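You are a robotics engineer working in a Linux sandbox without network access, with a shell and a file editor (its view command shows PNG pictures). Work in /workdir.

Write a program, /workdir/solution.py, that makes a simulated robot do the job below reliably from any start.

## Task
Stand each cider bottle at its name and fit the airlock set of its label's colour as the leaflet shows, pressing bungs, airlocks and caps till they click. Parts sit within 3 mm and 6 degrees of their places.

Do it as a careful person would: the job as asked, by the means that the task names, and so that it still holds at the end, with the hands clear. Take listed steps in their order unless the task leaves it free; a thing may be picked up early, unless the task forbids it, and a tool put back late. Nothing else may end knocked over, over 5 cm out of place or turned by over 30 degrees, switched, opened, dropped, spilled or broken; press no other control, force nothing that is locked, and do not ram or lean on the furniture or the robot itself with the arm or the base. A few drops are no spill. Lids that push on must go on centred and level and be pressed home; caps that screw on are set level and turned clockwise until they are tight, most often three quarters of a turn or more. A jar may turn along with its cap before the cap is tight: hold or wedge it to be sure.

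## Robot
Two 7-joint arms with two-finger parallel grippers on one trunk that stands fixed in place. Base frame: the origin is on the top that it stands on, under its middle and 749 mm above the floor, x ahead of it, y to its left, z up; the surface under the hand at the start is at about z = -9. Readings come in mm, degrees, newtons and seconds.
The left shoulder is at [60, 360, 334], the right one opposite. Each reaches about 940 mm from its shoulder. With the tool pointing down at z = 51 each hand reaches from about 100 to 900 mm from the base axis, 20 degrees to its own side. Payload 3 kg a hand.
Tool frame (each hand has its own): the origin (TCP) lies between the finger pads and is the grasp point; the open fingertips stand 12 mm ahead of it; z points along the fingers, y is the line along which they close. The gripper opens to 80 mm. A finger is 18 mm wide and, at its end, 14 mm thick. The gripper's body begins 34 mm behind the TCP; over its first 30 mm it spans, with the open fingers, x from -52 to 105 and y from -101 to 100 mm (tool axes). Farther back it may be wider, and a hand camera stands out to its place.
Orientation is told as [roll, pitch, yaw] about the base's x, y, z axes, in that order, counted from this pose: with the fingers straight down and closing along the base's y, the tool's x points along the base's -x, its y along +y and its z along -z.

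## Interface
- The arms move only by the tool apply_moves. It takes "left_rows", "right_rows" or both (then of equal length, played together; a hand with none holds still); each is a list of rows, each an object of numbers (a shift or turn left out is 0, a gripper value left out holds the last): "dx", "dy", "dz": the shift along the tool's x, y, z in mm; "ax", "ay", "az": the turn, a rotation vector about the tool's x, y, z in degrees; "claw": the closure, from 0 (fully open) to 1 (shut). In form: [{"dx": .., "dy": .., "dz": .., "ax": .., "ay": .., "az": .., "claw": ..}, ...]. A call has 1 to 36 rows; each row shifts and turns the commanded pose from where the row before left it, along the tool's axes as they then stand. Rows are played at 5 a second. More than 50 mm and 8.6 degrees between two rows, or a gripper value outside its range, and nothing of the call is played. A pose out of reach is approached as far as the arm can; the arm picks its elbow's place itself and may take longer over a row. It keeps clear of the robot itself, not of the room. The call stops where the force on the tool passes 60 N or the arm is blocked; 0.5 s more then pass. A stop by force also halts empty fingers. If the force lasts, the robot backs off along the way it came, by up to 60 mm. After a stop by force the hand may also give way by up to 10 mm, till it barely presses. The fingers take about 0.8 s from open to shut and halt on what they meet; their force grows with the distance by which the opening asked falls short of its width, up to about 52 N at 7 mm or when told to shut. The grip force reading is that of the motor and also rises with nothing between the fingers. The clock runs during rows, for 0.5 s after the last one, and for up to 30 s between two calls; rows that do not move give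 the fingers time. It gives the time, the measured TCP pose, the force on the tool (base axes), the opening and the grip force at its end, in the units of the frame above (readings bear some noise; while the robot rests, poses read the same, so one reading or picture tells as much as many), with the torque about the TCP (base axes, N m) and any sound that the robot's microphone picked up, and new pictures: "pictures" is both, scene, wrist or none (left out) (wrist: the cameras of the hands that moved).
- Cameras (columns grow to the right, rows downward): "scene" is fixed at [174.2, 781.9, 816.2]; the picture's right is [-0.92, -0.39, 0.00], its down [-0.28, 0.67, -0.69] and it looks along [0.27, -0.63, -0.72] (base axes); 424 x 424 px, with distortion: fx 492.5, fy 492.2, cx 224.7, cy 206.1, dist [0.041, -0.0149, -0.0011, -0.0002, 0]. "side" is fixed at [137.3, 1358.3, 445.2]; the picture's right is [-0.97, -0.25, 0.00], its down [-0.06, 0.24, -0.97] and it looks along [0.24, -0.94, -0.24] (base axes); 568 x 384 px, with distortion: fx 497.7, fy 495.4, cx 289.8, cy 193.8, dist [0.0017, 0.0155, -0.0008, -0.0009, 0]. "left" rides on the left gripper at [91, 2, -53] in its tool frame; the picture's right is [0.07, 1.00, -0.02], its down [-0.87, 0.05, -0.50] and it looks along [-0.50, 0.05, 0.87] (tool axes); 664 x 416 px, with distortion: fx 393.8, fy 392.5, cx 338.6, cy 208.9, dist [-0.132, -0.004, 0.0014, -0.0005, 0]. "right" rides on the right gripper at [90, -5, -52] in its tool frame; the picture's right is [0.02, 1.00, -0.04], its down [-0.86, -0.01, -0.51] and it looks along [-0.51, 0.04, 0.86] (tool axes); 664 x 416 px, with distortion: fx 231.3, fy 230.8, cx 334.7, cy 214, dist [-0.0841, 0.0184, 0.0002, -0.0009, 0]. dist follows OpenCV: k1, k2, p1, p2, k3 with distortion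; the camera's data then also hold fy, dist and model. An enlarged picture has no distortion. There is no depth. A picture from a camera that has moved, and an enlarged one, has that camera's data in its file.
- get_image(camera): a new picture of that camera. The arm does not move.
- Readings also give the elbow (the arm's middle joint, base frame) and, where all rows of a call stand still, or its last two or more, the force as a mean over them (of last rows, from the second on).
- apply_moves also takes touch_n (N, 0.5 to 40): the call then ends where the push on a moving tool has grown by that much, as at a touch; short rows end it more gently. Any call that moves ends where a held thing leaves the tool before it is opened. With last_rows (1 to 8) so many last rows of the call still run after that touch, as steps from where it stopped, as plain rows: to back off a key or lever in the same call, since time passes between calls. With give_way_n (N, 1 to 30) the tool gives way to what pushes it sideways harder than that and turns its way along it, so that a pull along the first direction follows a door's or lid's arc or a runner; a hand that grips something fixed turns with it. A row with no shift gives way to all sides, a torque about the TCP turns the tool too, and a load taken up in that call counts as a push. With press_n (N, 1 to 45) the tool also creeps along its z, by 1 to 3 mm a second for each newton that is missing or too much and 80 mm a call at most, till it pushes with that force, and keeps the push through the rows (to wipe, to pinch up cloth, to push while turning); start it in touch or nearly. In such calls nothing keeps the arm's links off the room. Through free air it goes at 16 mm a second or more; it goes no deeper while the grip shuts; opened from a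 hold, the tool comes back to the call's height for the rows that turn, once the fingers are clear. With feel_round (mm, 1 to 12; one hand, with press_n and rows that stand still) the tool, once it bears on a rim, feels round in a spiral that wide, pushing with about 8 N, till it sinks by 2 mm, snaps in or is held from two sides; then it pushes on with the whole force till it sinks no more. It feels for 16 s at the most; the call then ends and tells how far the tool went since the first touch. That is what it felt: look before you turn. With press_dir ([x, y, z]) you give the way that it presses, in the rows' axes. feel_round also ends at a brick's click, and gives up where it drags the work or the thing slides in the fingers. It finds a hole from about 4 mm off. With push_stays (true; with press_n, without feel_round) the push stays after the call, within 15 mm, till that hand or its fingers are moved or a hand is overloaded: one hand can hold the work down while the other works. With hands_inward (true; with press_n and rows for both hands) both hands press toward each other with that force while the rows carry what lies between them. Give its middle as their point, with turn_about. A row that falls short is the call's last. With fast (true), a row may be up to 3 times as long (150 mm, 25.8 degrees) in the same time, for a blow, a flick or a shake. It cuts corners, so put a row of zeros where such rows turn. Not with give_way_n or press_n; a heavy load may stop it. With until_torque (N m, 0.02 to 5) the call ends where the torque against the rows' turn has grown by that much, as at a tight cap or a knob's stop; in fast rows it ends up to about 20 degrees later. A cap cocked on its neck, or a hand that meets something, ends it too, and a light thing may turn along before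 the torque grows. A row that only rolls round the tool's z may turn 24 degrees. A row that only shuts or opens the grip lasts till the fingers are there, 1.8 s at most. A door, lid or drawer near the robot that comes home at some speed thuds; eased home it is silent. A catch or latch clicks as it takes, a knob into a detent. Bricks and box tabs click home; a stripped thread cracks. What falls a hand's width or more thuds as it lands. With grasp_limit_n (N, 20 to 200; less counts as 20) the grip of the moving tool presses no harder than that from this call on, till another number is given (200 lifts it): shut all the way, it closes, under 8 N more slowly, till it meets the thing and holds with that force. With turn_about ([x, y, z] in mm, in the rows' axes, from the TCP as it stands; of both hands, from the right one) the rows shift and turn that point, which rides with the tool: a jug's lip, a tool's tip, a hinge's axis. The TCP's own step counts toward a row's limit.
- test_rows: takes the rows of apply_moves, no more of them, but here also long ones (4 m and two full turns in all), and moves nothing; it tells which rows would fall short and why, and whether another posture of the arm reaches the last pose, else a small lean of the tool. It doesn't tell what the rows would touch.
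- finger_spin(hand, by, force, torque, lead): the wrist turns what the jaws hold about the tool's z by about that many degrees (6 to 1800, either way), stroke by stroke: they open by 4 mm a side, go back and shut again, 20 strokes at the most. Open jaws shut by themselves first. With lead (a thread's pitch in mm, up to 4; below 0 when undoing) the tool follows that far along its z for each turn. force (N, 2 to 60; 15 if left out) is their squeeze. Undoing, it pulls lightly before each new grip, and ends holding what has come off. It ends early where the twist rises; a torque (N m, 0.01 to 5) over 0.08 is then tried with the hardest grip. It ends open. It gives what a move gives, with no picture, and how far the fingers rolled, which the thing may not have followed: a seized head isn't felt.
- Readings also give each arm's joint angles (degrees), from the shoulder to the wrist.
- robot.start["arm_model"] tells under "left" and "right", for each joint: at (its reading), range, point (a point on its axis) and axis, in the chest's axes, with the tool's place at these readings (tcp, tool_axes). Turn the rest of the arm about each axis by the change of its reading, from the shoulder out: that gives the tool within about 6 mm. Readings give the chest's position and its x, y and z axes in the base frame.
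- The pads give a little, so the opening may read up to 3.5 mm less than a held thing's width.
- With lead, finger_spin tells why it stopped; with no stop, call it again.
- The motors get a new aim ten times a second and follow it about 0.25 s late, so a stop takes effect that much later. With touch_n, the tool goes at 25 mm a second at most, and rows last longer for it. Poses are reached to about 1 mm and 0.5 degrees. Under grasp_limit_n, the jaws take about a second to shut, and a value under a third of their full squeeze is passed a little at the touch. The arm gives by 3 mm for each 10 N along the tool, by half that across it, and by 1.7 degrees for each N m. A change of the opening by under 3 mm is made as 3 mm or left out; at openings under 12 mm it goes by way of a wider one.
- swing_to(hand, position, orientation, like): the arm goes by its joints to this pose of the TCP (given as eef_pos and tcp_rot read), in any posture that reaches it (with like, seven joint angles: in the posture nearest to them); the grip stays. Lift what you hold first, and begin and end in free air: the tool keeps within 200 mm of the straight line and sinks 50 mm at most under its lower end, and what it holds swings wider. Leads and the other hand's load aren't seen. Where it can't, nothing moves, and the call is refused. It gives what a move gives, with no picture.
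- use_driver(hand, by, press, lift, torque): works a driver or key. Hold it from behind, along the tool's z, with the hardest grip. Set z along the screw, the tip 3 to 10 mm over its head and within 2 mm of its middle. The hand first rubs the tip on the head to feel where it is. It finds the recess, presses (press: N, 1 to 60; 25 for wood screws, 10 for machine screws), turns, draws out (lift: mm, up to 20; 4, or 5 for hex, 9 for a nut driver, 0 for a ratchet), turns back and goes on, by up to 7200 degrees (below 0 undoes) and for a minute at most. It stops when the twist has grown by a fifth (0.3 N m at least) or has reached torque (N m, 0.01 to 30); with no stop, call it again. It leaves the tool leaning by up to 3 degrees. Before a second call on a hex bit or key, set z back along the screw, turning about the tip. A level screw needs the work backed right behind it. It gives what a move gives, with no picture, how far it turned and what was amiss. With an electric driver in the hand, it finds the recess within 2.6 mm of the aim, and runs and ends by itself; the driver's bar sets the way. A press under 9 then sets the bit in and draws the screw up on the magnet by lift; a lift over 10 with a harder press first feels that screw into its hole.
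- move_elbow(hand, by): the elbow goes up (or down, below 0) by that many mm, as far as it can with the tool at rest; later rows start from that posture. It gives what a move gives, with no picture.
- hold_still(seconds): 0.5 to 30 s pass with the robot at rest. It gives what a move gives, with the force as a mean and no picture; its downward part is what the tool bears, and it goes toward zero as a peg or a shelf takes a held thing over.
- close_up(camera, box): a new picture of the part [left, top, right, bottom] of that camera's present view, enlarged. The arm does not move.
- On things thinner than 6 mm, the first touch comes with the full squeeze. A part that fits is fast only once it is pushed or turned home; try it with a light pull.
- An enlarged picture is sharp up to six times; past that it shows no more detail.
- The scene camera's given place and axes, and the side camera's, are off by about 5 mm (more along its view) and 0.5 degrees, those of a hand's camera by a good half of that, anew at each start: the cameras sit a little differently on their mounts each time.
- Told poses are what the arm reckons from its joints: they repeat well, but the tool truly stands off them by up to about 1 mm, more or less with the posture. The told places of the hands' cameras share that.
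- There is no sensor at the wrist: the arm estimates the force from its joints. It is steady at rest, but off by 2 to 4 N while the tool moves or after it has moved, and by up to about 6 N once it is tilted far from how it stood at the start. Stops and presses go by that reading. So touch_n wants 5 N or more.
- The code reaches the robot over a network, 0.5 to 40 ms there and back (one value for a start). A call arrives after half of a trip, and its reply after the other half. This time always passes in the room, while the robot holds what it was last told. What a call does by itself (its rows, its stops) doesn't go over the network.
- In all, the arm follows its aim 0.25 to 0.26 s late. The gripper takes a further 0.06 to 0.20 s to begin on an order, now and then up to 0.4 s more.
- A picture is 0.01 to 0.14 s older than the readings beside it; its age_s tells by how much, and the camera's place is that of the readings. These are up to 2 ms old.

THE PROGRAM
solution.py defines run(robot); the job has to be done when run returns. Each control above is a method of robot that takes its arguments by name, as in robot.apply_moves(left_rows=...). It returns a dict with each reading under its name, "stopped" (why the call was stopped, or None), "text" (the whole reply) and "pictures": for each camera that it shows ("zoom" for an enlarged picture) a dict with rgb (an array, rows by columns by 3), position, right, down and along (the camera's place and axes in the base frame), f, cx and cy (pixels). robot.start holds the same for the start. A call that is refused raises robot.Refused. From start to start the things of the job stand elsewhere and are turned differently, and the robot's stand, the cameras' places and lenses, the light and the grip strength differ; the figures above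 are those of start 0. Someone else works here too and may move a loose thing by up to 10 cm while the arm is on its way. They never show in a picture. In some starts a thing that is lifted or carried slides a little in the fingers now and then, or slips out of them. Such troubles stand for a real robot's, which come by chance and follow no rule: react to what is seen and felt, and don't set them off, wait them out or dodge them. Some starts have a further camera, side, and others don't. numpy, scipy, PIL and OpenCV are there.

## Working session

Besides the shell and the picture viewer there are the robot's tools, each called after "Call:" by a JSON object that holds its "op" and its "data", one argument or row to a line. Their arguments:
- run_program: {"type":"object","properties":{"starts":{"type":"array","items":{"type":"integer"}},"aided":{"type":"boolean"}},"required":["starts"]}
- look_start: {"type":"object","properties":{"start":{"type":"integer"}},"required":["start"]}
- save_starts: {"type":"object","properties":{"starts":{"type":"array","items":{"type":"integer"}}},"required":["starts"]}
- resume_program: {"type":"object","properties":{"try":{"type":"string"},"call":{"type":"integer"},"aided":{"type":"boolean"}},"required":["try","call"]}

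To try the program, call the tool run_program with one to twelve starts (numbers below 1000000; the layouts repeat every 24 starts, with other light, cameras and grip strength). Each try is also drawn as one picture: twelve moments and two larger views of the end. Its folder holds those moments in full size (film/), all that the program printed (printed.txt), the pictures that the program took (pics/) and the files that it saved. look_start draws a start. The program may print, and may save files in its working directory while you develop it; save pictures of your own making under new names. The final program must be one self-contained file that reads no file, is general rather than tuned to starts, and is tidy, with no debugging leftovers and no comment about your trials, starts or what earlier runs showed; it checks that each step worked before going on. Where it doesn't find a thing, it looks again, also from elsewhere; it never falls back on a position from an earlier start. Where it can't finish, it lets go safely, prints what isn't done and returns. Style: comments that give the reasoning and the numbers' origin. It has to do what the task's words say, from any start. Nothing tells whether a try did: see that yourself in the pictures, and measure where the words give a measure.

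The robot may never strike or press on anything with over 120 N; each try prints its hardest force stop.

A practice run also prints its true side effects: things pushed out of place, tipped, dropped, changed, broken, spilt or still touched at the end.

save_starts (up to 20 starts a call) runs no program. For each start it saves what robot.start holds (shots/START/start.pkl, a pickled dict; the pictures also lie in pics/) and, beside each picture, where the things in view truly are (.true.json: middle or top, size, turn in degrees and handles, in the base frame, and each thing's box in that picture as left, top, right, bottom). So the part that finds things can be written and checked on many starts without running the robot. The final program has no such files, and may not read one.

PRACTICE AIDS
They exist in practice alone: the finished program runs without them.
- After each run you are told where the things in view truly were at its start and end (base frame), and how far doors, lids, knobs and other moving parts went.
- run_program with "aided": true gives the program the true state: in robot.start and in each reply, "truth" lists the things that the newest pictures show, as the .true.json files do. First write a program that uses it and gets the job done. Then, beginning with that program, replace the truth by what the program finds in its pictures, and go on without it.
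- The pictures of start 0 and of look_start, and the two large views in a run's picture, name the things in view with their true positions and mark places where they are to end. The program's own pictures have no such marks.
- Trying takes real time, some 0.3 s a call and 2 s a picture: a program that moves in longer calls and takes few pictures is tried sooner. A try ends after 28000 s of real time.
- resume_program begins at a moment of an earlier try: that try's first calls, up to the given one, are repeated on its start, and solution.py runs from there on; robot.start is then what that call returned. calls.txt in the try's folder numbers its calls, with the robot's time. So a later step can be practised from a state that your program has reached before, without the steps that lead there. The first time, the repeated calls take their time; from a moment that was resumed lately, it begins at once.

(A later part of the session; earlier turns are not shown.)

Call:
{"op": "run_program", "data": {
  "starts": [0],
  "aided": true
}}

```text
start 0: the program crashed; ended at 882 s after 2061 calls; force stops 0; side effects: none; picture: runs/007_start0/film.png
truly, at the start (base frame, mm): bottle caddy middle [336.0, 257.0, 7.0], turned -106.0 degrees; apple cider bottle middle [408.0, 469.0, 65.0], turned 79.0 degrees; airlock bell middle [467.0, 183.0, 8.0], turned 66.0 degrees; pear cider bottle middle [507.0, 369.0, 65.0], turned 163.0 degrees; airlock bell middle [315.0, -4.0, 8.0], turned 6.0 degrees; cherry cider bottle middle [513.0, 473.0, 65.0], turned 155.0 degrees; airlock bell middle [462.0, -268.0, 8.0], turned 161.0 degrees; green bung middle [341.0, 48.0, 4.0], turned 72.0 degrees; green airlock middle [336.0, -245.0, 7.0], turned -36.0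 degrees; green airlock cap middle [160.0, -167.0, -3.0], turned 158.0 degrees; yellow bung middle [161.0, 100.0, 4.0], turned 27.0 degrees; yellow airlock middle [479.0, -20.0, 7.0], turned -22.0 degrees; yellow airlock cap middle [261.0, 60.0, -3.0], turned 117.0 degrees; red bung middle [394.0, 45.0, 4.0], turned -124.0 degrees; red airlock middle [494.0, -166.0, 7.0], turned 88.0 degrees; red airlock cap middle [334.0, -314.0, -3.0], turned -109.0 degrees
truly, at the end (base frame, mm): bottle caddy middle [336.0, 257.0, 7.0], turned -106.0 degrees; apple cider bottle middle [408.0, 469.0, 65.0], turned 79.0 degrees; airlock bell middle [467.0, 183.0, 8.0], turned 66.0 degrees; pear cider bottle middle [507.0, 369.0, 65.0], turned 163.0 degrees; airlock bell middle [315.0, -4.0, 8.0], turned 6.0 degrees; cherry cider bottle middle [513.0, 473.0, 65.0], turned 155.0 degrees; airlock bell middle [462.0, -268.0, 8.0], turned 161.0 degrees; green bung middle [341.0, 48.0, 4.0], turned 72.0 degrees; green airlock middle [336.0, -245.0, 7.0], turned -36.0 degrees; green airlock cap middle [160.0, -167.0, -3.0], turned 158.0 degrees; yellow bung middle [161.0, 100.0, 4.0], turned 27.0 degrees; yellow airlock middle [479.0, -20.0, 7.0], turned -22.0 degrees; yellow airlock cap middle [261.0, 60.0, -3.0], turned 117.0 degrees; red bung middle [394.0, 45.0, 4.0], turned -124.0 degrees; red airlock middle [494.0, -166.0, 7.0], turned 88.0 degrees; airlock holder middle [406.0, -142.0, 6.0], turned -104.0 degrees
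nd())
    ~~~~~^^^^^^^^^^^^^^^^^^^^^^^^^^^^^^^^^^^^^^^^^^^^^^^^^^^^^^^^^^^^^^^^^^^^^^^^^^^^^^^^^^^^^^^^^^^^^^^^^^^^^^^^^^^^^^^^^^^^^^^^^^^^^^^^^^
  File "solution.py", line 581, in print
    def print(*a): builtins.print(*a,file=LOG,flush=True)
                   ~~~~~~~~~~~~~~^^^^^^^^^^^^^^^^^^^^^^^^
    return array2string(a, max_line_width, precision, suppress_small, ' ', "")
    return _array2string(a, options, separator, prefix)
    return f(self, *args, **kwargs)
    format_function = _get_format_function(data, **options)
    return formatdict['float']()
           ~~~~~~~~~~~~~~~~~~~^^
    'float': lambda: FloatingFormat(
                     ~~~~~~~~~~~~~~^
        data, precision, floatmode, suppress, sign, legacy=legacy),
        ^^^^^^^^^^^^^^^^^^^^^^^^^^^^^^^^^^^^^^^^^^^^^^^^^^^^^^^^^^
    self.fillFormat(data)
    ~~~~~~~~~~~~~~~^^^^^^
    max_val = np.max(abs_non_zero)
    return _wrapreduction(a, np.maximum, 'max', axis, None, out,
                          keepdims=keepdims, initial=initial, where=where)
RecursionError: maximum recursion depth exceeded
```

```bash
cd /workdir; cat runs/007*/log.txt
```

```text
survey 48.4994478225708
REFUSED swing_to was refused: it found no way there; nothing moved right [ 57.5  40.9   5.8  84.6  -0.6  60.8 -88.1] [  62.5   43.6    8.1   80.5  -12.9   61.1 -165. ] 
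 [[378.0, 258.0, 150.0], [373.0, 263.0, 150.0], [368.0, 268.0, 149.0], [362.0, 273.0, 149.0], [357.0, 278.0, 149.0], [351.0, 283.0, 149.0], [346.0, 289.0, 149.0], [340.0, 294.0, 149.0], [335.0, 299.0, 150.0]] [40. 40. 40. 40. 40. 40. 40. 40. 40.] [7. 6. 6. 6. 5. 6. 6. 6. 7.]
REFUSED swing_to was refused: it found no way there; nothing moved right [  59.4   42.3    7.7   82.5   -7.4   61.1 -126.5] [  62.5   43.6    8.1   80.5  -12.9   61.1 -165. ] 
 [[358.0, 278.0, 149.0], [355.0, 280.0, 149.0], [352.0, 283.0, 149.0], [349.0, 286.0, 149.0], [346.0, 288.0, 149.0], [344.0, 291.0, 149.0], [341.0, 294.0, 150.0], [338.0, 296.0, 150.0], [335.0, 299.0, 150.0]] [40. 40. 40. 40. 40. 40. 40. 40. 40.] [6. 6. 6. 6. 6. 6. 6. 7. 7.]
REFUSED swing_to was refused: it found no way there; nothing moved right [  58.3   43.3   11.4   81.4  -12.7   61.4 -144.4] [  62.5   43.6    8.1   80.5  -12.9   61.1 -165. ] 
 [[346.0, 288.0, 149.0], [345.0, 290.0, 149.0], [344.0, 291.0, 149.0], [342.0, 292.0, 149.0], [341.0, 293.0, 149.0], [339.0, 295.0, 149.0], [338.0, 296.0, 149.0], [336.0, 297.0, 150.0], [335.0, 299.0, 150.0]] [40. 40. 40. 40. 40. 40. 40. 40. 40.] [6. 6. 6. 6. 6. 7. 7. 7. 7.]
REFUSED swing_to was refused: it found no way there; nothing moved right [  60.1   43.3   10.1   81.1  -13.    61.1 -154.7] [  62.5   43.6    8.1   80.5  -12.9   61.1 -165. ] 
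 [[341.0, 294.0, 150.0], [340.0, 294.0, 150.0], [340.0, 295.0, 150.0], [339.0, 295.0, 150.0], [338.0, 296.0, 150.0], [337.0, 297.0, 150.0], [336.0, 297.0, 150.0], [336.0, 298.0, 150.0], [335.0, 299.0, 150.0]] [40. 40. 40. 40. 40. 40. 40. 40. 40.] [6. 6. 6. 7. 7. 7. 7. 7. 7.]
REFUSED swing_to was refused: it found no way there; nothing moved right [  60.1   43.3   10.1   81.1  -13.    61.1 -154.7] [  61.3   43.4    9.1   80.8  -13.    61.1 -159.8] 
 [[341.0, 294.0, 150.0], [341.0, 294.0, 150.0], [340.0, 294.0, 150.0], [340.0, 295.0, 150.0], [340.0, 295.0, 150.0], [339.0, 295.0, 150.0], [339.0, 295.0, 150.0], [338.0, 296.0, 150.0], [338.0, 296.0, 150.0]] [40. 40. 40. 40. 40. 40. 40. 40. 40.] [6. 6. 6. 6. 6. 6. 7. 7. 7.]
TROUBLE 180 35 swing_to was refused: it found no way there; nothing moved
TROUBLE 270 35 no such pose is clear and within reach
REFUSED swing_to was refused: it found no way there; nothing moved left [ -8.5  -9.5   9.9 160.6  37.7  49.8  26.8] [111.1 -51.1 -73.6 166.1 -75.1  84.2 -25. ] 
 [[372.0, 296.0, 146.0], [351.0, 283.0, 166.0], [331.0, 275.0, 184.0], [314.0, 273.0, 196.0], [304.0, 273.0, 202.0], [300.0, 271.0, 199.0], [301.0, 263.0, 189.0], [303.0, 245.0, 171.0], [301.0, 217.0, 146.0]] [40. 40. 40. 40. 40. 40. 40. 40. 40.] [30. 26. 24. 22. 22. 23. 25. 27. 30.]
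REFUSED swing_to was refused: it found no way there; nothing moved left [ 49.2 -29.5 -29.2 163.3 -17.3  66.8  -0.3] [111.1 -51.1 -73.6 166.1 -75.1  84.2 -25. ] 
 [[303.0, 272.0, 202.0], [301.0, 272.0, 203.0], [300.0, 271.0, 201.0], [300.0, 268.0, 198.0], [302.0, 263.0, 192.0], [303.0, 256.0, 183.0], [304.0, 246.0, 173.0], [304.0, 233.0, 160.0], [301.0, 217.0, 146.0]] [40. 40. 40. 40. 40. 40. 40. 40. 40.] [22. 23. 23. 24. 25. 26. 27. 29. 30.]
REFUSED swing_to was refused: it found no way there; nothing moved left [ 77.2 -37.9 -48.2 164.9 -44.2  73.5 -14.5] [111.1 -51.1 -73.6 166.1 -75.1  84.2 -25. ] 
 [[302.0, 263.0, 192.0], [303.0, 260.0, 189.0], [304.0, 256.0, 185.0], [304.0, 251.0, 180.0], [305.0, 246.0, 175.0], [305.0, 240.0, 169.0], [304.0, 233.0, 162.0], [303.0, 225.0, 154.0], [301.0, 217.0, 146.0]] [40. 40. 40. 40. 40. 40. 40. 40. 40.] [25. 26. 26. 27. 27. 28. 29. 29. 30.]
REFUSED swing_to was refused: it found no way there; nothing moved left [ 90.8 -41.  -57.6 165.8 -57.2  75.5 -21.6] [111.1 -51.1 -73.6 166.1 -75.1  84.2 -25. ] 
 [[305.0, 246.0, 175.0], [305.0, 243.0, 173.0], [305.0, 240.0, 170.0], [305.0, 237.0, 167.0], [305.0, 234.0, 163.0], [304.0, 230.0, 160.0], [303.0, 226.0, 155.0], [302.0, 222.0, 151.0], [301.0, 217.0, 146.0]] [40. 40. 40. 40. 40. 40. 40. 40. 40.] [27. 28. 28. 28. 29. 29. 29. 30. 30.]
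REFUSED swing_to was refused: it found no way there; nothing moved left [ 97.9 -42.  -62.3 166.3 -63.8  76.1 -24.9] [111.1 -51.1 -73.6 166.1 -75.1  84.2 -25. ] 
 [[305.0, 234.0, 164.0], [305.0, 232.0, 163.0], [305.0, 230.0, 161.0], [304.0, 228.0, 159.0], [304.0, 226.0, 157.0], [303.0, 224.0, 155.0], [303.0, 222.0, 152.0], [302.0, 220.0, 149.0], [301.0, 217.0, 146.0]] [40. 40. 40. 40. 40. 40. 40. 40. 40.] [29. 29. 29. 29. 29. 29. 30. 30. 30.]
REFUSED swing_to was refused: it found no way there; nothing moved left [101.6 -42.4 -65.1 166.6 -67.2  76.1 -26.6] [111.1 -51.1 -73.6 166.1 -75.1  84.2 -25. ] 
 [[304.0, 227.0, 157.0], [303.0, 226.0, 156.0], [303.0, 225.0, 155.0], [303.0, 224.0, 154.0], [303.0, 222.0, 153.0], [302.0, 221.0, 151.0], [302.0, 220.0, 150.0], [301.0, 219.0, 148.0], [301.0, 217.0, 146.0]] [40. 40. 40. 40. 40. 40. 40. 40. 40.] [29. 29. 29. 29. 30. 30. 30. 30. 30.]
REFUSED swing_to was refused: it found no way there; nothing moved left [103.7 -42.4 -66.6 166.6 -68.8  76.  -27.3] [111.1 -51.1 -73.6 166.1 -75.1  84.2 -25. ] 
 [[303.0, 223.0, 153.0], [303.0, 222.0, 152.0], [303.0, 221.0, 152.0], [303.0, 221.0, 151.0], [302.0, 220.0, 151.0], [302.0, 219.0, 150.0], [302.0, 219.0, 149.0], [301.0, 218.0, 147.0], [301.0, 217.0, 146.0]] [40. 40. 40. 40. 40. 40. 40. 40. 40.] [30. 30. 30. 30. 30. 30. 30. 30. 30.]
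REFUSED swing_to was refused: it found no way there; nothing moved left [104.1 -42.1 -66.9 166.8 -69.5  75.4 -27.8] [111.1 -51.1 -73.6 166.1 -75.1  84.2 -25. ] 
 [[303.0, 221.0, 151.0], [303.0, 220.0, 151.0], [302.0, 220.0, 151.0], [302.0, 220.0, 150.0], [302.0, 219.0, 150.0], [302.0, 219.0, 149.0], [302.0, 218.0, 148.0], [301.0, 218.0, 147.0], [301.0, 217.0, 146.0]] [40. 40. 40. 40. 40. 40. 40. 40. 40.] [30. 30. 30. 30. 30. 30. 30. 30. 30.]
REFUSED swing_to was refused: it found no way there; nothing moved left [104.5 -41.9 -67.1 166.8 -69.7  75.  -27.9] [111.1 -51.1 -73.6 166.1 -75.1  84.2 -25. ] 
 [[302.0, 219.0, 150.0], [302.0, 219.0, 150.0], [302.0, 219.0, 150.0], [302.0, 218.0, 150.0], [302.0, 218.0, 149.0], [302.0, 218.0, 149.0], [301.0, 218.0, 148.0], [301.0, 217.0, 147.0], [301.0, 217.0, 146.0]] [40. 40. 40. 40. 40. 40. 40. 40. 40.] [29. 29. 29. 30. 30. 30. 30. 30. 30.]
REFUSED swing_to was refused: it found no way there; nothing moved left [104.6 -41.8 -67.1 166.8 -69.8  74.9 -28.2] [111.1 -51.1 -73.6 166.1 -75.1  84.2 -25. ] 
 [[302.0, 218.0, 150.0], [302.0, 218.0, 150.0], [302.0, 218.0, 150.0], [302.0, 218.0, 149.0], [302.0, 218.0, 149.0], [302.0, 218.0, 149.0], [302.0, 218.0, 148.0], [301.0, 217.0, 147.0], [301.0, 217.0, 146.0]] [40. 40. 40. 40. 40. 40. 40. 40. 40.] [29. 29. 30. 30. 30. 30. 30. 30. 30.]
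REFUSED swing_to was refused: it found no way there; nothing moved left [104.6 -41.8 -67.1 166.8 -69.8  74.9 -28.2] [111.1 -51.1 -73.6 166.1 -75.1  84.2 -25. ] 
 [[302.0, 218.0, 150.0], [302.0, 218.0, 150.0], [302.0, 218.0, 150.0], [302.0, 218.0, 149.0], [302.0, 218.0, 149.0], [302.0, 218.0, 149.0], [302.0, 218.0, 148.0], [301.0, 217.0, 147.0], [301.0, 217.0, 146.0]] [40. 40. 40. 40. 40. 40. 40. 40. 40.] [29. 29. 30. 30. 30. 30. 30. 30. 30.]
REFUSED swing_to was refused: it found no way there; nothing moved left [104.6 -41.8 -67.1 166.8 -69.8  74.9 -28.2] [111.1 -51.1 -73.6 166.1 -75.1  84.2 -25. ] 
 [[302.0, 218.0, 150.0], [302.0, 218.0, 150.0], [302.0, 218.0, 150.0], [302.0, 218.0, 149.0], [302.0, 218.0, 149.0], [302.0, 218.0, 149.0], [302.0, 218.0, 148.0], [301.0, 217.0, 147.0], [301.0, 217.0, 146.0]] [40. 40. 40. 40. 40. 40. 40. 40. 40.] [29. 29. 30. 30. 30. 30. 30. 30. 30.]
REFUSED swing_to was refused: it found no way there; nothing moved left [104.6 -41.8 -67.1 166.8 -69.8  74.9 -28.2] [111.1 -51.1 -73.6 166.1 -75.1  84.2 -25. ] 
 [[302.0, 218.0, 150.0], [302.0, 218.0, 150.0], [302.0, 218.0, 150.0], [302.0, 218.0, 149.0], [302.0, 218.0, 149.0], [302.0, 218.0, 149.0], [302.0, 218.0, 148.0], [301.0, 217.0, 147.0], [301.0, 217.0, 146.0]] [40. 40. 40. 40. 40. 40. 40. 40. 40.] [29. 29. 30. 30. 30. 30. 30. 30. 30.]
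REFUSED swing_to was refused: it found no way there; nothing moved left [104.6 -41.8 -67.1 166.8 -69.8  74.9 -28.2] [111.1 -51.1 -73.6 166.1 -75.1  84.2 -25. ] 
 [[302.0, 218.0, 150.0], [302.0, 218.0, 150.0], [302.0, 218.0, 150.0], [302.0, 218.0, 149.0], [302.0, 218.0, 149.0], [302.0, 218.0, 149.0], [302.0, 218.0, 148.0], [301.0, 217.0, 147.0], [301.0, 217.0, 146.0]] [40. 40. 40. 40. 40. 40. 40. 40. 40.] [29. 29. 30. 30. 30. 30. 30. 30. 30.]
REFUSED swing_to was refused: it found no way there; nothing moved left [104.6 -41.8 -67.1 166.8 -69.8  74.9 -28.2] [111.1 -51.1 -73.6 166.1 -75.1  84.2 -25. ] 
 [[302.0, 218.0, 150.0], [302.0, 218.0, 150.0], [302.0, 218.0, 150.0], [302.0, 218.0, 149.0], [302.0, 218.0, 149.0], [302.0, 218.0, 149.0], [302.0, 218.0, 148.0], [301.0, 217.0, 147.0], [301.0, 217.0, 146.0]] [40. 40. 40. 40. 40. 40. 40. 40. 40.] [29. 29. 30. 30. 30. 30. 30. 30. 30.]
REFUSED swing_to was refused: it found no way there; nothing moved left [104.6 -41.8 -67.1 166.8 -69.8  74.9 -28.2] [111.1 -51.1 -73.6 166.1 -75.1  84.2 -25. ] 
 [[302.0, 218.0, 150.0], [302.0, 218.0, 150.0], [302.0, 218.0, 150.0], [302.0, 218.0, 149.0], [302.0, 218.0, 149.0], [302.0, 218.0, 149.0], [302.0, 218.0, 148.0], [301.0, 217.0, 147.0], [301.0, 217.0, 146.0]] [40. 40. 40. 40. 40. 40. 40. 40. 40.] [29. 29. 30. 30. 30. 30. 30. 30. 30.]
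REFUSED swing_to was refused: it found no way there; nothing moved left [104.6 -41.8 -67.1 166.8 -69.8  74.9 -28.2] [111.1 -51.1 -73.6 166.1 -75.1  84.2 -25. ] 
 [[302.0, 218.0, 150.0], [302.0, 218.0, 150.0], [302.0, 218.0, 150.0], [302.0, 218.0, 149.0], [302.0, 218.0, 149.0], [302.0, 218.0, 149.0], [302.0, 218.0, 148.0], [301.0, 217.0, 147.0], [301.0, 217.0, 146.0]] [40. 40. 40. 40. 40. 40. 40. 40. 40.] [29. 29. 30. 30. 30. 30. 30. 30. 30.]
REFUSED swing_to was refused: it found no way there; nothing moved left [104.6 -41.8 -67.1 166.8 -69.8  74.9 -28.2] [111.1 -51.1 -73.6 166.1 -75.1  84.2 -25. ] 
 [[302.0, 218.0, 150.0], [302.0, 218.0, 150.0], [302.0, 218.0, 150.0], [302.0, 218.0, 149.0], [302.0, 218.0, 149.0], [302.0, 218.0, 149.0], [302.0, 218.0, 148.0], [301.0, 217.0, 147.0], [301.0, 217.0, 146.0]] [40. 40. 40. 40. 40. 40. 40. 40. 40.] [29. 29. 30. 30. 30. 30. 30. 30. 30.]
REFUSED swing_to was refused: it found no way there; nothing moved left [104.6 -41.8 -67.1 166.8 -69.8  74.9 -28.2] [111.1 -51.1 -73.6 166.1 -75.1  84.2 -25. ] 
 [[302.0, 218.0, 150.0], [302.0, 218.0, 150.0], [302.0, 218.0, 150.0], [302.0, 218.0, 149.0], [302.0, 218.0, 149.0], [302.0, 218.0, 149.0], [302.0, 218.0, 148.0], [301.0, 217.0, 147.0], [301.0, 217.0, 146.0]] [40. 40. 40. 40. 40. 40. 40. 40. 40.] [29. 29. 30. 30. 30. 30. 30. 30. 30.]
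REFUSED swing_to was refused: it found no way there; nothing moved left [104.6 -41.8 -67.1 166.8 -69.8  74.9 -28.2] [111.1 -51.1 -73.6 166.1 -75.1  84.2 -25. ] 
 [[302.0, 218.0, 150.0], [302.0, 218.0, 150.0], [302.0, 218.0, 150.0], [302.0, 218.0, 149.0], [302.0, 218.0, 149.0], [302.0, 218.0, 149.0], [302.0, 218.0, 148.0], [301.0, 217.0, 147.0], [301.0, 217.0, 146.0]] [40. 40. 40. 40. 40. 40. 40. 40. 40.] [29. 29. 30. 30. 30. 30. 30. 30. 30.]
REFUSED swing_to was refused: it found no way there; nothing moved left [104.6 -41.8 -67.1 166.8 -69.8  74.9 -28.2] [111.1 -51.1 -73.6 166.1 -75.1  84.2 -25. ] 
 [[302.0, 218.0, 150.0], [302.0, 218.0, 150.0], [302.0, 218.0, 150.0], [302.0, 218.0, 149.0], [302.0, 218.0, 149.0], [302.0, 218.0, 149.0], [302.0, 218.0, 148.0], [301.0, 217.0, 147.0], [301.0, 217.0, 146.0]] [40. 40. 40. 40. 40. 40. 40. 40. 40.] [29. 29. 30. 30. 30. 30. 30. 30. 30.]
REFUSED swing_to was refused: it found no way there; nothing moved left [104.6 -41.8 -67.1 166.8 -69.8  74.9 -28.2] [111.1 -51.1 -73.6 166.1 -75.1  84.2 -25. ] 
 [[302.0, 218.0, 150.0], [302.0, 218.0, 150.0], [302.0, 218.0, 150.0], [302.0, 218.0, 149.0], [302.0, 218.0, 149.0], [302.0, 218.0, 149.0], [302.0, 218.0, 148.0], [301.0, 217.0, 147.0], [301.0, 217.0, 146.0]] [40. 40. 40. 40. 40. 40. 40. 40. 40.] [29. 29. 30. 30. 30. 30. 30. 30. 30.]
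REFUSED swing_to was refused: it found no way there; nothing moved left [104.6 -41.8 -67.1 166.8 -69.8  74.9 -28.2] [111.1 -51.1 -73.6 166.1 -75.1  84.2 -25. ] 
 [[302.0, 218.0, 150.0], [302.0, 218.0, 150.0], [302.0, 218.0, 150.0], [302.0, 218.0, 149.0], [302.0, 218.0, 149.0], [302.0, 218.0, 149.0], [302.0, 218.0, 148.0], [301.0, 217.0, 147.0], [301.0, 217.0, 146.0]] [40. 40. 40. 40. 40. 40. 40. 40. 40.] [29. 29. 30. 30. 30. 30. 30. 30. 30.]
REFUSED swing_to was refused: it found no way there; nothing moved left [104.6 -41.8 -67.1 166.8 -69.8  74.9 -28.2] [111.1 -51.1 -73.6 166.1 -75.1  84.2 -25. ] 
 [[302.0, 218.0, 150.0], [302.0, 218.0, 150.0], [302.0, 218.0, 150.0], [302.0, 218.0, 149.0], [302.0, 218.0, 149.0], [302.0, 218.0, 149.0], [302.0, 218.0, 148.0], [301.0, 217.0, 147.0], [301.0, 217.0, 146.0]] [40. 40. 40. 40. 40. 40. 40. 40. 40.] [29. 29. 30. 30. 30. 30. 30. 30. 30.]
REFUSED swing_to was refused: it found no way there; nothing moved left [104.6 -41.8 -67.1 166.8 -69.8  74.9 -28.2] [111.1 -51.1 -73.6 166.1 -75.1  84.2 -25. ] 
 [[302.0, 218.0, 150.0], [302.0, 218.0, 150.0], [302.0, 218.0, 150.0], [302.0, 218.0, 149.0], [302.0, 218.0, 149.0], [302.0, 218.0, 149.0], [302.0, 218.0, 148.0], [301.0, 217.0, 147.0], [301.0, 217.0, 146.0]] [40. 40. 40. 40. 40. 40. 40. 40. 40.] [29. 29. 30. 30. 30. 30. 30. 30. 30.]
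REFUSED swing_to was refused: it found no way there; nothing moved left [104.6 -41.8 -67.1 166.8 -69.8  74.9 -28.2] [111.1 -51.1 -73.6 166.1 -75.1  84.2 -25. ] 
 [[302.0, 218.0, 150.0], [302.0, 218.0, 150.0], [302.0, 218.0, 150.0], [302.0, 218.0, 149.0], [302.0, 218.0, 149.0], [302.0, 218.0, 149.0], [302.0, 218.0, 148.0], [301.0, 217.0, 147.0], [301.0, 217.0, 146.0]] [40. 40. 40. 40. 40. 40. 40. 40. 40.] [29. 29. 30. 30. 30. 30. 30. 30. 30.]
REFUSED swing_to was refused: it found no way there; nothing moved left [104.6 -41.8 -67.1 166.8 -69.8  74.9 -28.2] [111.1 -51.1 -73.6 166.1 -75.1  84.2 -25. ] 
 [[302.0, 218.0, 150.0], [302.0, 218.0, 150.0], [302.0, 218.0, 150.0], [302.0, 218.0, 149.0], [302.0, 218.0, 149.0], [302.0, 218.0, 149.0], [302.0, 218.0, 148.0], [301.0, 217.0, 147.0], [301.0, 217.0, 146.0]] [40. 40. 40. 40. 40. 40. 40. 40. 40.] [29. 29. 30. 30. 30. 30. 30. 30. 30.]
REFUSED swing_to was refused: it found no way there; nothing moved left [104.6 -41.8 -67.1 166.8 -69.8  74.9 -28.2] [111.1 -51.1 -73.6 166.1 -75.1  84.2 -25. ] 
 [[302.0, 218.0, 150.0], [302.0, 218.0, 150.0], [302.0, 218.0, 150.0], [302.0, 218.0, 149.0], [302.0, 218.0, 149.0], [302.0, 218.0, 149.0], [302.0, 218.0, 148.0], [301.0, 217.0, 147.0], [301.0, 217.0, 146.0]] [40. 40. 40. 40. 40. 40. 40. 40. 40.] [29. 29. 30. 30. 30. 30. 30. 30. 30.]
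REFUSED swing_to was refused: it found no way there; nothing moved left [104.6 -41.8 -67.1 166.8 -69.8  74.9 -28.2] [111.1 -51.1 -73.6 166.1 -75.1  84.2 -25. ] 
< truncated lines 71-1911 >
...0, 149.0], [302.0, 218.0, 148.0], [301.0, 217.0, 147.0], [301.0, 217.0, 146.0]] [40. 40. 40. 40. 40. 40. 40. 40. 40.] [29. 29. 30. 30. 30. 30. 30. 30. 30.]
REFUSED swing_to was refused: it found no way there; nothing moved left [104.6 -41.8 -67.1 166.8 -69.8  74.9 -28.2] [111.1 -51.1 -73.6 166.1 -75.1  84.2 -25. ] 
 [[302.0, 218.0, 150.0], [302.0, 218.0, 150.0], [302.0, 218.0, 150.0], [302.0, 218.0, 149.0], [302.0, 218.0, 149.0], [302.0, 218.0, 149.0], [302.0, 218.0, 148.0], [301.0, 217.0, 147.0], [301.0, 217.0, 146.0]] [40. 40. 40. 40. 40. 40. 40. 40. 40.] [29. 29. 30. 30. 30. 30. 30. 30. 30.]
REFUSED swing_to was refused: it found no way there; nothing moved left [104.6 -41.8 -67.1 166.8 -69.8  74.9 -28.2] [111.1 -51.1 -73.6 166.1 -75.1  84.2 -25. ] 
 [[302.0, 218.0, 150.0], [302.0, 218.0, 150.0], [302.0, 218.0, 150.0], [302.0, 218.0, 149.0], [302.0, 218.0, 149.0], [302.0, 218.0, 149.0], [302.0, 218.0, 148.0], [301.0, 217.0, 147.0], [301.0, 217.0, 146.0]] [40. 40. 40. 40. 40. 40. 40. 40. 40.] [29. 29. 30. 30. 30. 30. 30. 30. 30.]
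REFUSED swing_to was refused: it found no way there; nothing moved left [104.6 -41.8 -67.1 166.8 -69.8  74.9 -28.2] [111.1 -51.1 -73.6 166.1 -75.1  84.2 -25. ] 
 [[302.0, 218.0, 150.0], [302.0, 218.0, 150.0], [302.0, 218.0, 150.0], [302.0, 218.0, 149.0], [302.0, 218.0, 149.0], [302.0, 218.0, 149.0], [302.0, 218.0, 148.0], [301.0, 217.0, 147.0], [301.0, 217.0, 146.0]] [40. 40. 40. 40. 40. 40. 40. 40. 40.] [29. 29. 30. 30. 30. 30. 30. 30. 30.]
REFUSED swing_to was refused: it found no way there; nothing moved left [104.6 -41.8 -67.1 166.8 -69.8  74.9 -28.2] [111.1 -51.1 -73.6 166.1 -75.1  84.2 -25. ] 
 [[302.0, 218.0, 150.0], [302.0, 218.0, 150.0], [302.0, 218.0, 150.0], [302.0, 218.0, 149.0], [302.0, 218.0, 149.0], [302.0, 218.0, 149.0], [302.0, 218.0, 148.0], [301.0, 217.0, 147.0], [301.0, 217.0, 146.0]] [40. 40. 40. 40. 40. 40. 40. 40. 40.] [29. 29. 30. 30. 30. 30. 30. 30. 30.]
REFUSED swing_to was refused: it found no way there; nothing moved left [104.6 -41.8 -67.1 166.8 -69.8  74.9 -28.2] [111.1 -51.1 -73.6 166.1 -75.1  84.2 -25. ] 
 [[302.0, 218.0, 150.0], [302.0, 218.0, 150.0], [302.0, 218.0, 150.0], [302.0, 218.0, 149.0], [302.0, 218.0, 149.0], [302.0, 218.0, 149.0], [302.0, 218.0, 148.0], [301.0, 217.0, 147.0], [301.0, 217.0, 146.0]] [40. 40. 40. 40. 40. 40. 40. 40. 40.] [29. 29. 30. 30. 30. 30. 30. 30. 30.]
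REFUSED swing_to was refused: it found no way there; nothing moved left [104.6 -41.8 -67.1 166.8 -69.8  74.9 -28.2] [111.1 -51.1 -73.6 166.1 -75.1  84.2 -25. ] 
 [[302.0, 218.0, 150.0], [302.0, 218.0, 150.0], [302.0, 218.0, 150.0], [302.0, 218.0, 149.0], [302.0, 218.0, 149.0], [302.0, 218.0, 149.0], [302.0, 218.0, 148.0], [301.0, 217.0, 147.0], [301.0, 217.0, 146.0]] [40. 40. 40. 40. 40. 40. 40. 40. 40.] [29. 29. 30. 30. 30. 30. 30. 30. 30.]
REFUSED swing_to was refused: it found no way there; nothing moved left [104.6 -41.8 -67.1 166.8 -69.8  74.9 -28.2] [111.1 -51.1 -73.6 166.1 -75.1  84.2 -25. ] 
 [[302.0, 218.0, 150.0], [302.0, 218.0, 150.0], [302.0, 218.0, 150.0], [302.0, 218.0, 149.0], [302.0, 218.0, 149.0], [302.0, 218.0, 149.0], [302.0, 218.0, 148.0], [301.0, 217.0, 147.0], [301.0, 217.0, 146.0]] [40. 40. 40. 40. 40. 40. 40. 40. 40.] [29. 29. 30. 30. 30. 30. 30. 30. 30.]
REFUSED swing_to was refused: it found no way there; nothing moved left [104.6 -41.8 -67.1 166.8 -69.8  74.9 -28.2] [111.1 -51.1 -73.6 166.1 -75.1  84.2 -25. ] 
 [[302.0, 218.0, 150.0], [302.0, 218.0, 150.0], [302.0, 218.0, 150.0], [302.0, 218.0, 149.0], [302.0, 218.0, 149.0], [302.0, 218.0, 149.0], [302.0, 218.0, 148.0], [301.0, 217.0, 147.0], [301.0, 217.0, 146.0]] [40. 40. 40. 40. 40. 40. 40. 40. 40.] [29. 29. 30. 30. 30. 30. 30. 30. 30.]
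REFUSED swing_to was refused: it found no way there; nothing moved left [104.6 -41.8 -67.1 166.8 -69.8  74.9 -28.2] [111.1 -51.1 -73.6 166.1 -75.1  84.2 -25. ] 
 [[302.0, 218.0, 150.0], [302.0, 218.0, 150.0], [302.0, 218.0, 150.0], [302.0, 218.0, 149.0], [302.0, 218.0, 149.0], [302.0, 218.0, 149.0], [302.0, 218.0, 148.0], [301.0, 217.0, 147.0], [301.0, 217.0, 146.0]] [40. 40. 40. 40. 40. 40. 40. 40. 40.] [29. 29. 30. 30. 30. 30. 30. 30. 30.]
REFUSED swing_to was refused: it found no way there; nothing moved left [104.6 -41.8 -67.1 166.8 -69.8  74.9 -28.2] [111.1 -51.1 -73.6 166.1 -75.1  84.2 -25. ] 
 [[302.0, 218.0, 150.0], [302.0, 218.0, 150.0], [302.0, 218.0, 150.0], [302.0, 218.0, 149.0], [302.0, 218.0, 149.0], [302.0, 218.0, 149.0], [302.0, 218.0, 148.0], [301.0, 217.0, 147.0], [301.0, 217.0, 146.0]] [40. 40. 40. 40. 40. 40. 40. 40. 40.] [29. 29. 30. 30. 30. 30. 30. 30. 30.]
REFUSED swing_to was refused: it found no way there; nothing moved left [104.6 -41.8 -67.1 166.8 -69.8  74.9 -28.2] [111.1 -51.1 -73.6 166.1 -75.1  84.2 -25. ] 
 [[302.0, 218.0, 150.0], [302.0, 218.0, 150.0], [302.0, 218.0, 150.0], [302.0, 218.0, 149.0], [302.0, 218.0, 149.0], [302.0, 218.0, 149.0], [302.0, 218.0, 148.0], [301.0, 217.0, 147.0], [301.0, 217.0, 146.0]] [40. 40. 40. 40. 40. 40. 40. 40. 40.] [29. 29. 30. 30. 30. 30. 30. 30. 30.]
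REFUSED swing_to was refused: it found no way there; nothing moved left [104.6 -41.8 -67.1 166.8 -69.8  74.9 -28.2] [111.1 -51.1 -73.6 166.1 -75.1  84.2 -25. ] 
 [[302.0, 218.0, 150.0], [302.0, 218.0, 150.0], [302.0, 218.0, 150.0], [302.0, 218.0, 149.0], [302.0, 218.0, 149.0], [302.0, 218.0, 149.0], [302.0, 218.0, 148.0], [301.0, 217.0, 147.0], [301.0, 217.0, 146.0]] [40. 40. 40. 40. 40. 40. 40. 40. 40.] [29. 29. 30. 30. 30. 30. 30. 30. 30.]
REFUSED swing_to was refused: it found no way there; nothing moved left [104.6 -41.8 -67.1 166.8 -69.8  74.9 -28.2] [111.1 -51.1 -73.6 166.1 -75.1  84.2 -25. ] 
 [[302.0, 218.0, 150.0], [302.0, 218.0, 150.0], [302.0, 218.0, 150.0], [302.0, 218.0, 149.0], [302.0, 218.0, 149.0], [302.0, 218.0, 149.0], [302.0, 218.0, 148.0], [301.0, 217.0, 147.0], [301.0, 217.0, 146.0]] [40. 40. 40. 40. 40. 40. 40. 40. 40.] [29. 29. 30. 30. 30. 30. 30. 30. 30.]
REFUSED swing_to was refused: it found no way there; nothing moved left [104.6 -41.8 -67.1 166.8 -69.8  74.9 -28.2] [111.1 -51.1 -73.6 166.1 -75.1  84.2 -25. ] 
 [[302.0, 218.0, 150.0], [302.0, 218.0, 150.0], [302.0, 218.0, 150.0], [302.0, 218.0, 149.0], [302.0, 218.0, 149.0], [302.0, 218.0, 149.0], [302.0, 218.0, 148.0], [301.0, 217.0, 147.0], [301.0, 217.0, 146.0]] [40. 40. 40. 40. 40. 40. 40. 40. 40.] [29. 29. 30. 30. 30. 30. 30. 30. 30.]
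REFUSED swing_to was refused: it found no way there; nothing moved left [104.6 -41.8 -67.1 166.8 -69.8  74.9 -28.2] [111.1 -51.1 -73.6 166.1 -75.1  84.2 -25. ] 
 [[302.0, 218.0, 150.0], [302.0, 218.0, 150.0], [302.0, 218.0, 150.0], [302.0, 218.0, 149.0], [302.0, 218.0, 149.0], [302.0, 218.0, 149.0], [302.0, 218.0, 148.0], [301.0, 217.0, 147.0], [301.0, 217.0, 146.0]] [40. 40. 40. 40. 40. 40. 40. 40. 40.] [29. 29. 30. 30. 30. 30. 30. 30. 30.]
REFUSED swing_to was refused: it found no way there; nothing moved left [104.6 -41.8 -67.1 166.8 -69.8  74.9 -28.2] [111.1 -51.1 -73.6 166.1 -75.1  84.2 -25. ] 
 [[302.0, 218.0, 150.0], [302.0, 218.0, 150.0], [302.0, 218.0, 150.0], [302.0, 218.0, 149.0], [302.0, 218.0, 149.0], [302.0, 218.0, 149.0], [302.0, 218.0, 148.0], [301.0, 217.0, 147.0], [301.0, 217.0, 146.0]] [40. 40. 40. 40. 40. 40. 40. 40. 40.] [29. 29. 30. 30. 30. 30. 30. 30. 30.]
REFUSED swing_to was refused: it found no way there; nothing moved left [104.6 -41.8 -67.1 166.8 -69.8  74.9 -28.2] [111.1 -51.1 -73.6 166.1 -75.1  84.2 -25. ] 
 [[302.0, 218.0, 150.0], [302.0, 218.0, 150.0], [302.0, 218.0, 150.0], [302.0, 218.0, 149.0], [302.0, 218.0, 149.0], [302.0, 218.0, 149.0], [302.0, 218.0, 148.0], [301.0, 217.0, 147.0], [301.0, 217.0, 146.0]] [40. 40. 40. 40. 40. 40. 40. 40. 40.] [29. 29. 30. 30. 30. 30. 30. 30. 30.]
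REFUSED swing_to was refused: it found no way there; nothing moved left [104.6 -41.8 -67.1 166.8 -69.8  74.9 -28.2] [111.1 -51.1 -73.6 166.1 -75.1  84.2 -25. ] 
 [[302.0, 218.0, 150.0], [302.0, 218.0, 150.0], [302.0, 218.0, 150.0], [302.0, 218.0, 149.0], [302.0, 218.0, 149.0], [302.0, 218.0, 149.0], [302.0, 218.0, 148.0], [301.0, 217.0, 147.0], [301.0, 217.0, 146.0]] [40. 40. 40. 40. 40. 40. 40. 40. 40.] [29. 29. 30. 30. 30. 30. 30. 30. 30.]
REFUSED swing_to was refused: it found no way there; nothing moved left [104.6 -41.8 -67.1 166.8 -69.8  74.9 -28.2] [111.1 -51.1 -73.6 166.1 -75.1  84.2 -25. ] 
 [[302.0, 218.0, 150.0], [302.0, 218.0, 150.0], [302.0, 218.0, 150.0], [302.0, 218.0, 149.0], [302.0, 218.0, 149.0], [302.0, 218.0, 149.0], [302.0, 218.0, 148.0], [301.0, 217.0, 147.0], [301.0, 217.0, 146.0]] [40. 40. 40. 40. 40. 40. 40. 40. 40.] [29. 29. 30. 30. 30. 30. 30. 30. 30.]
REFUSED swing_to was refused: it found no way there; nothing moved left [104.6 -41.8 -67.1 166.8 -69.8  74.9 -28.2] [111.1 -51.1 -73.6 166.1 -75.1  84.2 -25. ] 
 [[302.0, 218.0, 150.0], [302.0, 218.0, 150.0], [302.0, 218.0, 150.0], [302.0, 218.0, 149.0], [302.0, 218.0, 149.0], [302.0, 218.0, 149.0], [302.0, 218.0, 148.0], [301.0, 217.0, 147.0], [301.0, 217.0, 146.0]] [40. 40. 40. 40. 40. 40. 40. 40. 40.] [29. 29. 30. 30. 30. 30. 30. 30. 30.]
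REFUSED swing_to was refused: it found no way there; nothing moved left [104.6 -41.8 -67.1 166.8 -69.8  74.9 -28.2] [111.1 -51.1 -73.6 166.1 -75.1  84.2 -25. ] 
 [[302.0, 218.0, 150.0], [302.0, 218.0, 150.0], [302.0, 218.0, 150.0], [302.0, 218.0, 149.0], [302.0, 218.0, 149.0], [302.0, 218.0, 149.0], [302.0, 218.0, 148.0], [301.0, 217.0, 147.0], [301.0, 217.0, 146.0]] [40. 40. 40. 40. 40. 40. 40. 40. 40.] [29. 29. 30. 30. 30. 30. 30. 30. 30.]
REFUSED swing_to was refused: it found no way there; nothing moved left [104.6 -41.8 -67.1 166.8 -69.8  74.9 -28.2] [111.1 -51.1 -73.6 166.1 -75.1  84.2 -25. ] 
 [[302.0, 218.0, 150.0], [302.0, 218.0, 150.0], [302.0, 218.0, 150.0], [302.0, 218.0, 149.0], [302.0, 218.0, 149.0], [302.0, 218.0, 149.0], [302.0, 218.0, 148.0], [301.0, 217.0, 147.0], [301.0, 217.0, 146.0]] [40. 40. 40. 40. 40. 40. 40. 40. 40.] [29. 29. 30. 30. 30. 30. 30. 30. 30.]
REFUSED swing_to was refused: it found no way there; nothing moved left [104.6 -41.8 -67.1 166.8 -69.8  74.9 -28.2] [111.1 -51.1 -73.6 166.1 -75.1  84.2 -25. ] 
 [[302.0, 218.0, 150.0], [302.0, 218.0, 150.0], [302.0, 218.0, 150.0], [302.0, 218.0, 149.0], [302.0, 218.0, 149.0], [302.0, 218.0, 149.0], [302.0, 218.0, 148.0], [301.0, 217.0, 147.0], [301.0, 217.0, 146.0]] [40. 40. 40. 40. 40. 40. 40. 40. 40.] [29. 29. 30. 30. 30. 30. 30. 30. 30.]
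REFUSED swing_to was refused: it found no way there; nothing moved left [104.6 -41.8 -67.1 166.8 -69.8  74.9 -28.2] [111.1 -51.1 -73.6 166.1 -75.1  84.2 -25. ] 
 [[302.0, 218.0, 150.0], [302.0, 218.0, 150.0], [302.0, 218.0, 150.0], [302.0, 218.0, 149.0], [302.0, 218.0, 149.0], [302.0, 218.0, 149.0], [302.0, 218.0, 148.0], [301.0, 217.0, 147.0], [301.0, 217.0, 146.0]] [40. 40. 40. 40. 40. 40. 40. 40. 40.] [29. 29. 30. 30. 30. 30. 30. 30. 30.]
REFUSED swing_to was refused: it found no way there; nothing moved left [104.6 -41.8 -67.1 166.8 -69.8  74.9 -28.2] [111.1 -51.1 -73.6 166.1 -75.1  84.2 -25. ] 
 [[302.0, 218.0, 150.0], [302.0, 218.0, 150.0], [302.0, 218.0, 150.0], [302.0, 218.0, 149.0], [302.0, 218.0, 149.0], [302.0, 218.0, 149.0], [302.0, 218.0, 148.0], [301.0, 217.0, 147.0], [301.0, 217.0, 146.0]] [40. 40. 40. 40. 40. 40. 40. 40. 40.] [29. 29. 30. 30. 30. 30. 30. 30. 30.]
REFUSED swing_to was refused: it found no way there; nothing moved left [104.6 -41.8 -67.1 166.8 -69.8  74.9 -28.2] [111.1 -51.1 -73.6 166.1 -75.1  84.2 -25. ] 
 [[302.0, 218.0, 150.0], [302.0, 218.0, 150.0], [302.0, 218.0, 150.0], [302.0, 218.0, 149.0], [302.0, 218.0, 149.0], [302.0, 218.0, 149.0], [302.0, 218.0, 148.0], [301.0, 217.0, 147.0], [301.0, 217.0, 146.0]] [40. 40. 40. 40. 40. 40. 40. 40. 40.] [29. 29. 30. 30. 30. 30. 30. 30. 30.]
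REFUSED swing_to was refused: it found no way there; nothing moved left [104.6 -41.8 -67.1 166.8 -69.8  74.9 -28.2] [111.1 -51.1 -73.6 166.1 -75.1  84.2 -25. ] 
 [[302.0, 218.0, 150.0], [302.0, 218.0, 150.0], [302.0, 218.0, 150.0], [302.0, 218.0, 149.0], [302.0, 218.0, 149.0], [302.0, 218.0, 149.0], [302.0, 218.0, 148.0], [301.0, 217.0, 147.0], [301.0, 217.0, 146.0]] [40. 40. 40. 40. 40. 40. 40. 40. 40.] [29. 29. 30. 30. 30. 30. 30. 30. 30.]
REFUSED swing_to was refused: it found no way there; nothing moved left [104.6 -41.8 -67.1 166.8 -69.8  74.9 -28.2] [111.1 -51.1 -73.6 166.1 -75.1  84.2 -25. ] 
 [[302.0, 218.0, 150.0], [302.0, 218.0, 150.0], [302.0, 218.0, 150.0], [302.0, 218.0, 149.0], [302.0, 218.0, 149.0], [302.0, 218.0, 149.0], [302.0, 218.0, 148.0], [301.0, 217.0, 147.0], [301.0, 217.0, 146.0]] [40. 40. 40. 40. 40. 40. 40. 40. 40.] [29. 29. 30. 30. 30. 30. 30. 30. 30.]
REFUSED swing_to was refused: it found no way there; nothing moved left [104.6 -41.8 -67.1 166.8 -69.8  74.9 -28.2] [111.1 -51.1 -73.6 166.1 -75.1  84.2 -25. ] 
 [[302.0, 218.0, 150.0], [302.0, 218.0, 150.0], [302.0, 218.0, 150.0], [302.0, 218.0, 149.0], [302.0, 218.0, 149.0], [302.0, 218.0, 149.0], [302.0, 218.0, 148.0], [301.0, 217.0, 147.0], [301.0, 217.0, 146.0]] [40. 40. 40. 40. 40. 40. 40. 40. 40.] [29. 29. 30. 30. 30. 30. 30. 30. 30.]
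REFUSED swing_to was refused: it found no way there; nothing moved left [104.6 -41.8 -67.1 166.8 -69.8  74.9 -28.2] [111.1 -51.1 -73.6 166.1 -75.1  84.2 -25. ] 
 [[302.0, 218.0, 150.0], [302.0, 218.0, 150.0], [302.0, 218.0, 150.0], [302.0, 218.0, 149.0], [302.0, 218.0, 149.0], [302.0, 218.0, 149.0], [302.0, 218.0, 148.0], [301.0, 217.0, 147.0], [301.0, 217.0, 146.0]] [40. 40. 40. 40. 40. 40. 40. 40. 40.] [29. 29. 30. 30. 30. 30. 30. 30. 30.]
REFUSED swing_to was refused: it found no way there; nothing moved left [104.6 -41.8 -67.1 166.8 -69.8  74.9 -28.2] [111.1 -51.1 -73.6 166.1 -75.1  84.2 -25. ] 
 [[302.0, 218.0, 150.0], [302.0, 218.0, 150.0], [302.0, 218.0, 150.0], [302.0, 218.0, 149.0], [302.0, 218.0, 149.0], [302.0, 218.0, 149.0], [302.0, 218.0, 148.0], [301.0, 217.0, 147.0], [301.0, 217.0, 146.0]] [40. 40. 40. 40. 40. 40. 40. 40. 40.] [29. 29. 30. 30. 30. 30. 30. 30. 30.]
REFUSED swing_to was refused: it found no way there; nothing moved left [104.6 -41.8 -67.1 166.8 -69.8  74.9 -28.2] [111.1 -51.1 -73.6 166.1 -75.1  84.2 -25. ] 
 [[302.0, 218.0, 150.0], [302.0, 218.0, 150.0], [302.0, 218.0, 150.0], [302.0, 218.0, 149.0], [302.0, 218.0, 149.0], [302.0, 218.0, 149.0], [302.0, 218.0, 148.0], [301.0, 217.0, 147.0], [301.0, 217.0, 146.0]] [40. 40. 40. 40. 40. 40. 40. 40. 40.] [29. 29. 30. 30. 30. 30. 30. 30. 30.]
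REFUSED swing_to was refused: it found no way there; nothing moved left [104.6 -41.8 -67.1 166.8 -69.8  74.9 -28.2] [111.1 -51.1 -73.6 166.1 -75.1  84.2 -25. ] 
 [[302.0, 218.0, 150.0], [302.0, 218.0, 150.0], [302.0, 218.0, 150.0], [302.0, 218.0, 149.0], [302.0, 218.0, 149.0], [302.0, 218.0, 149.0], [302.0, 218.0, 148.0], [301.0, 217.0, 147.0], [301.0, 217.0, 146.0]] [40. 40. 40. 40. 40. 40. 40. 40. 40.] [29. 29. 30. 30. 30. 30. 30. 30. 30.]
REFUSED swing_to was refused: it found no way there; nothing moved left 
```

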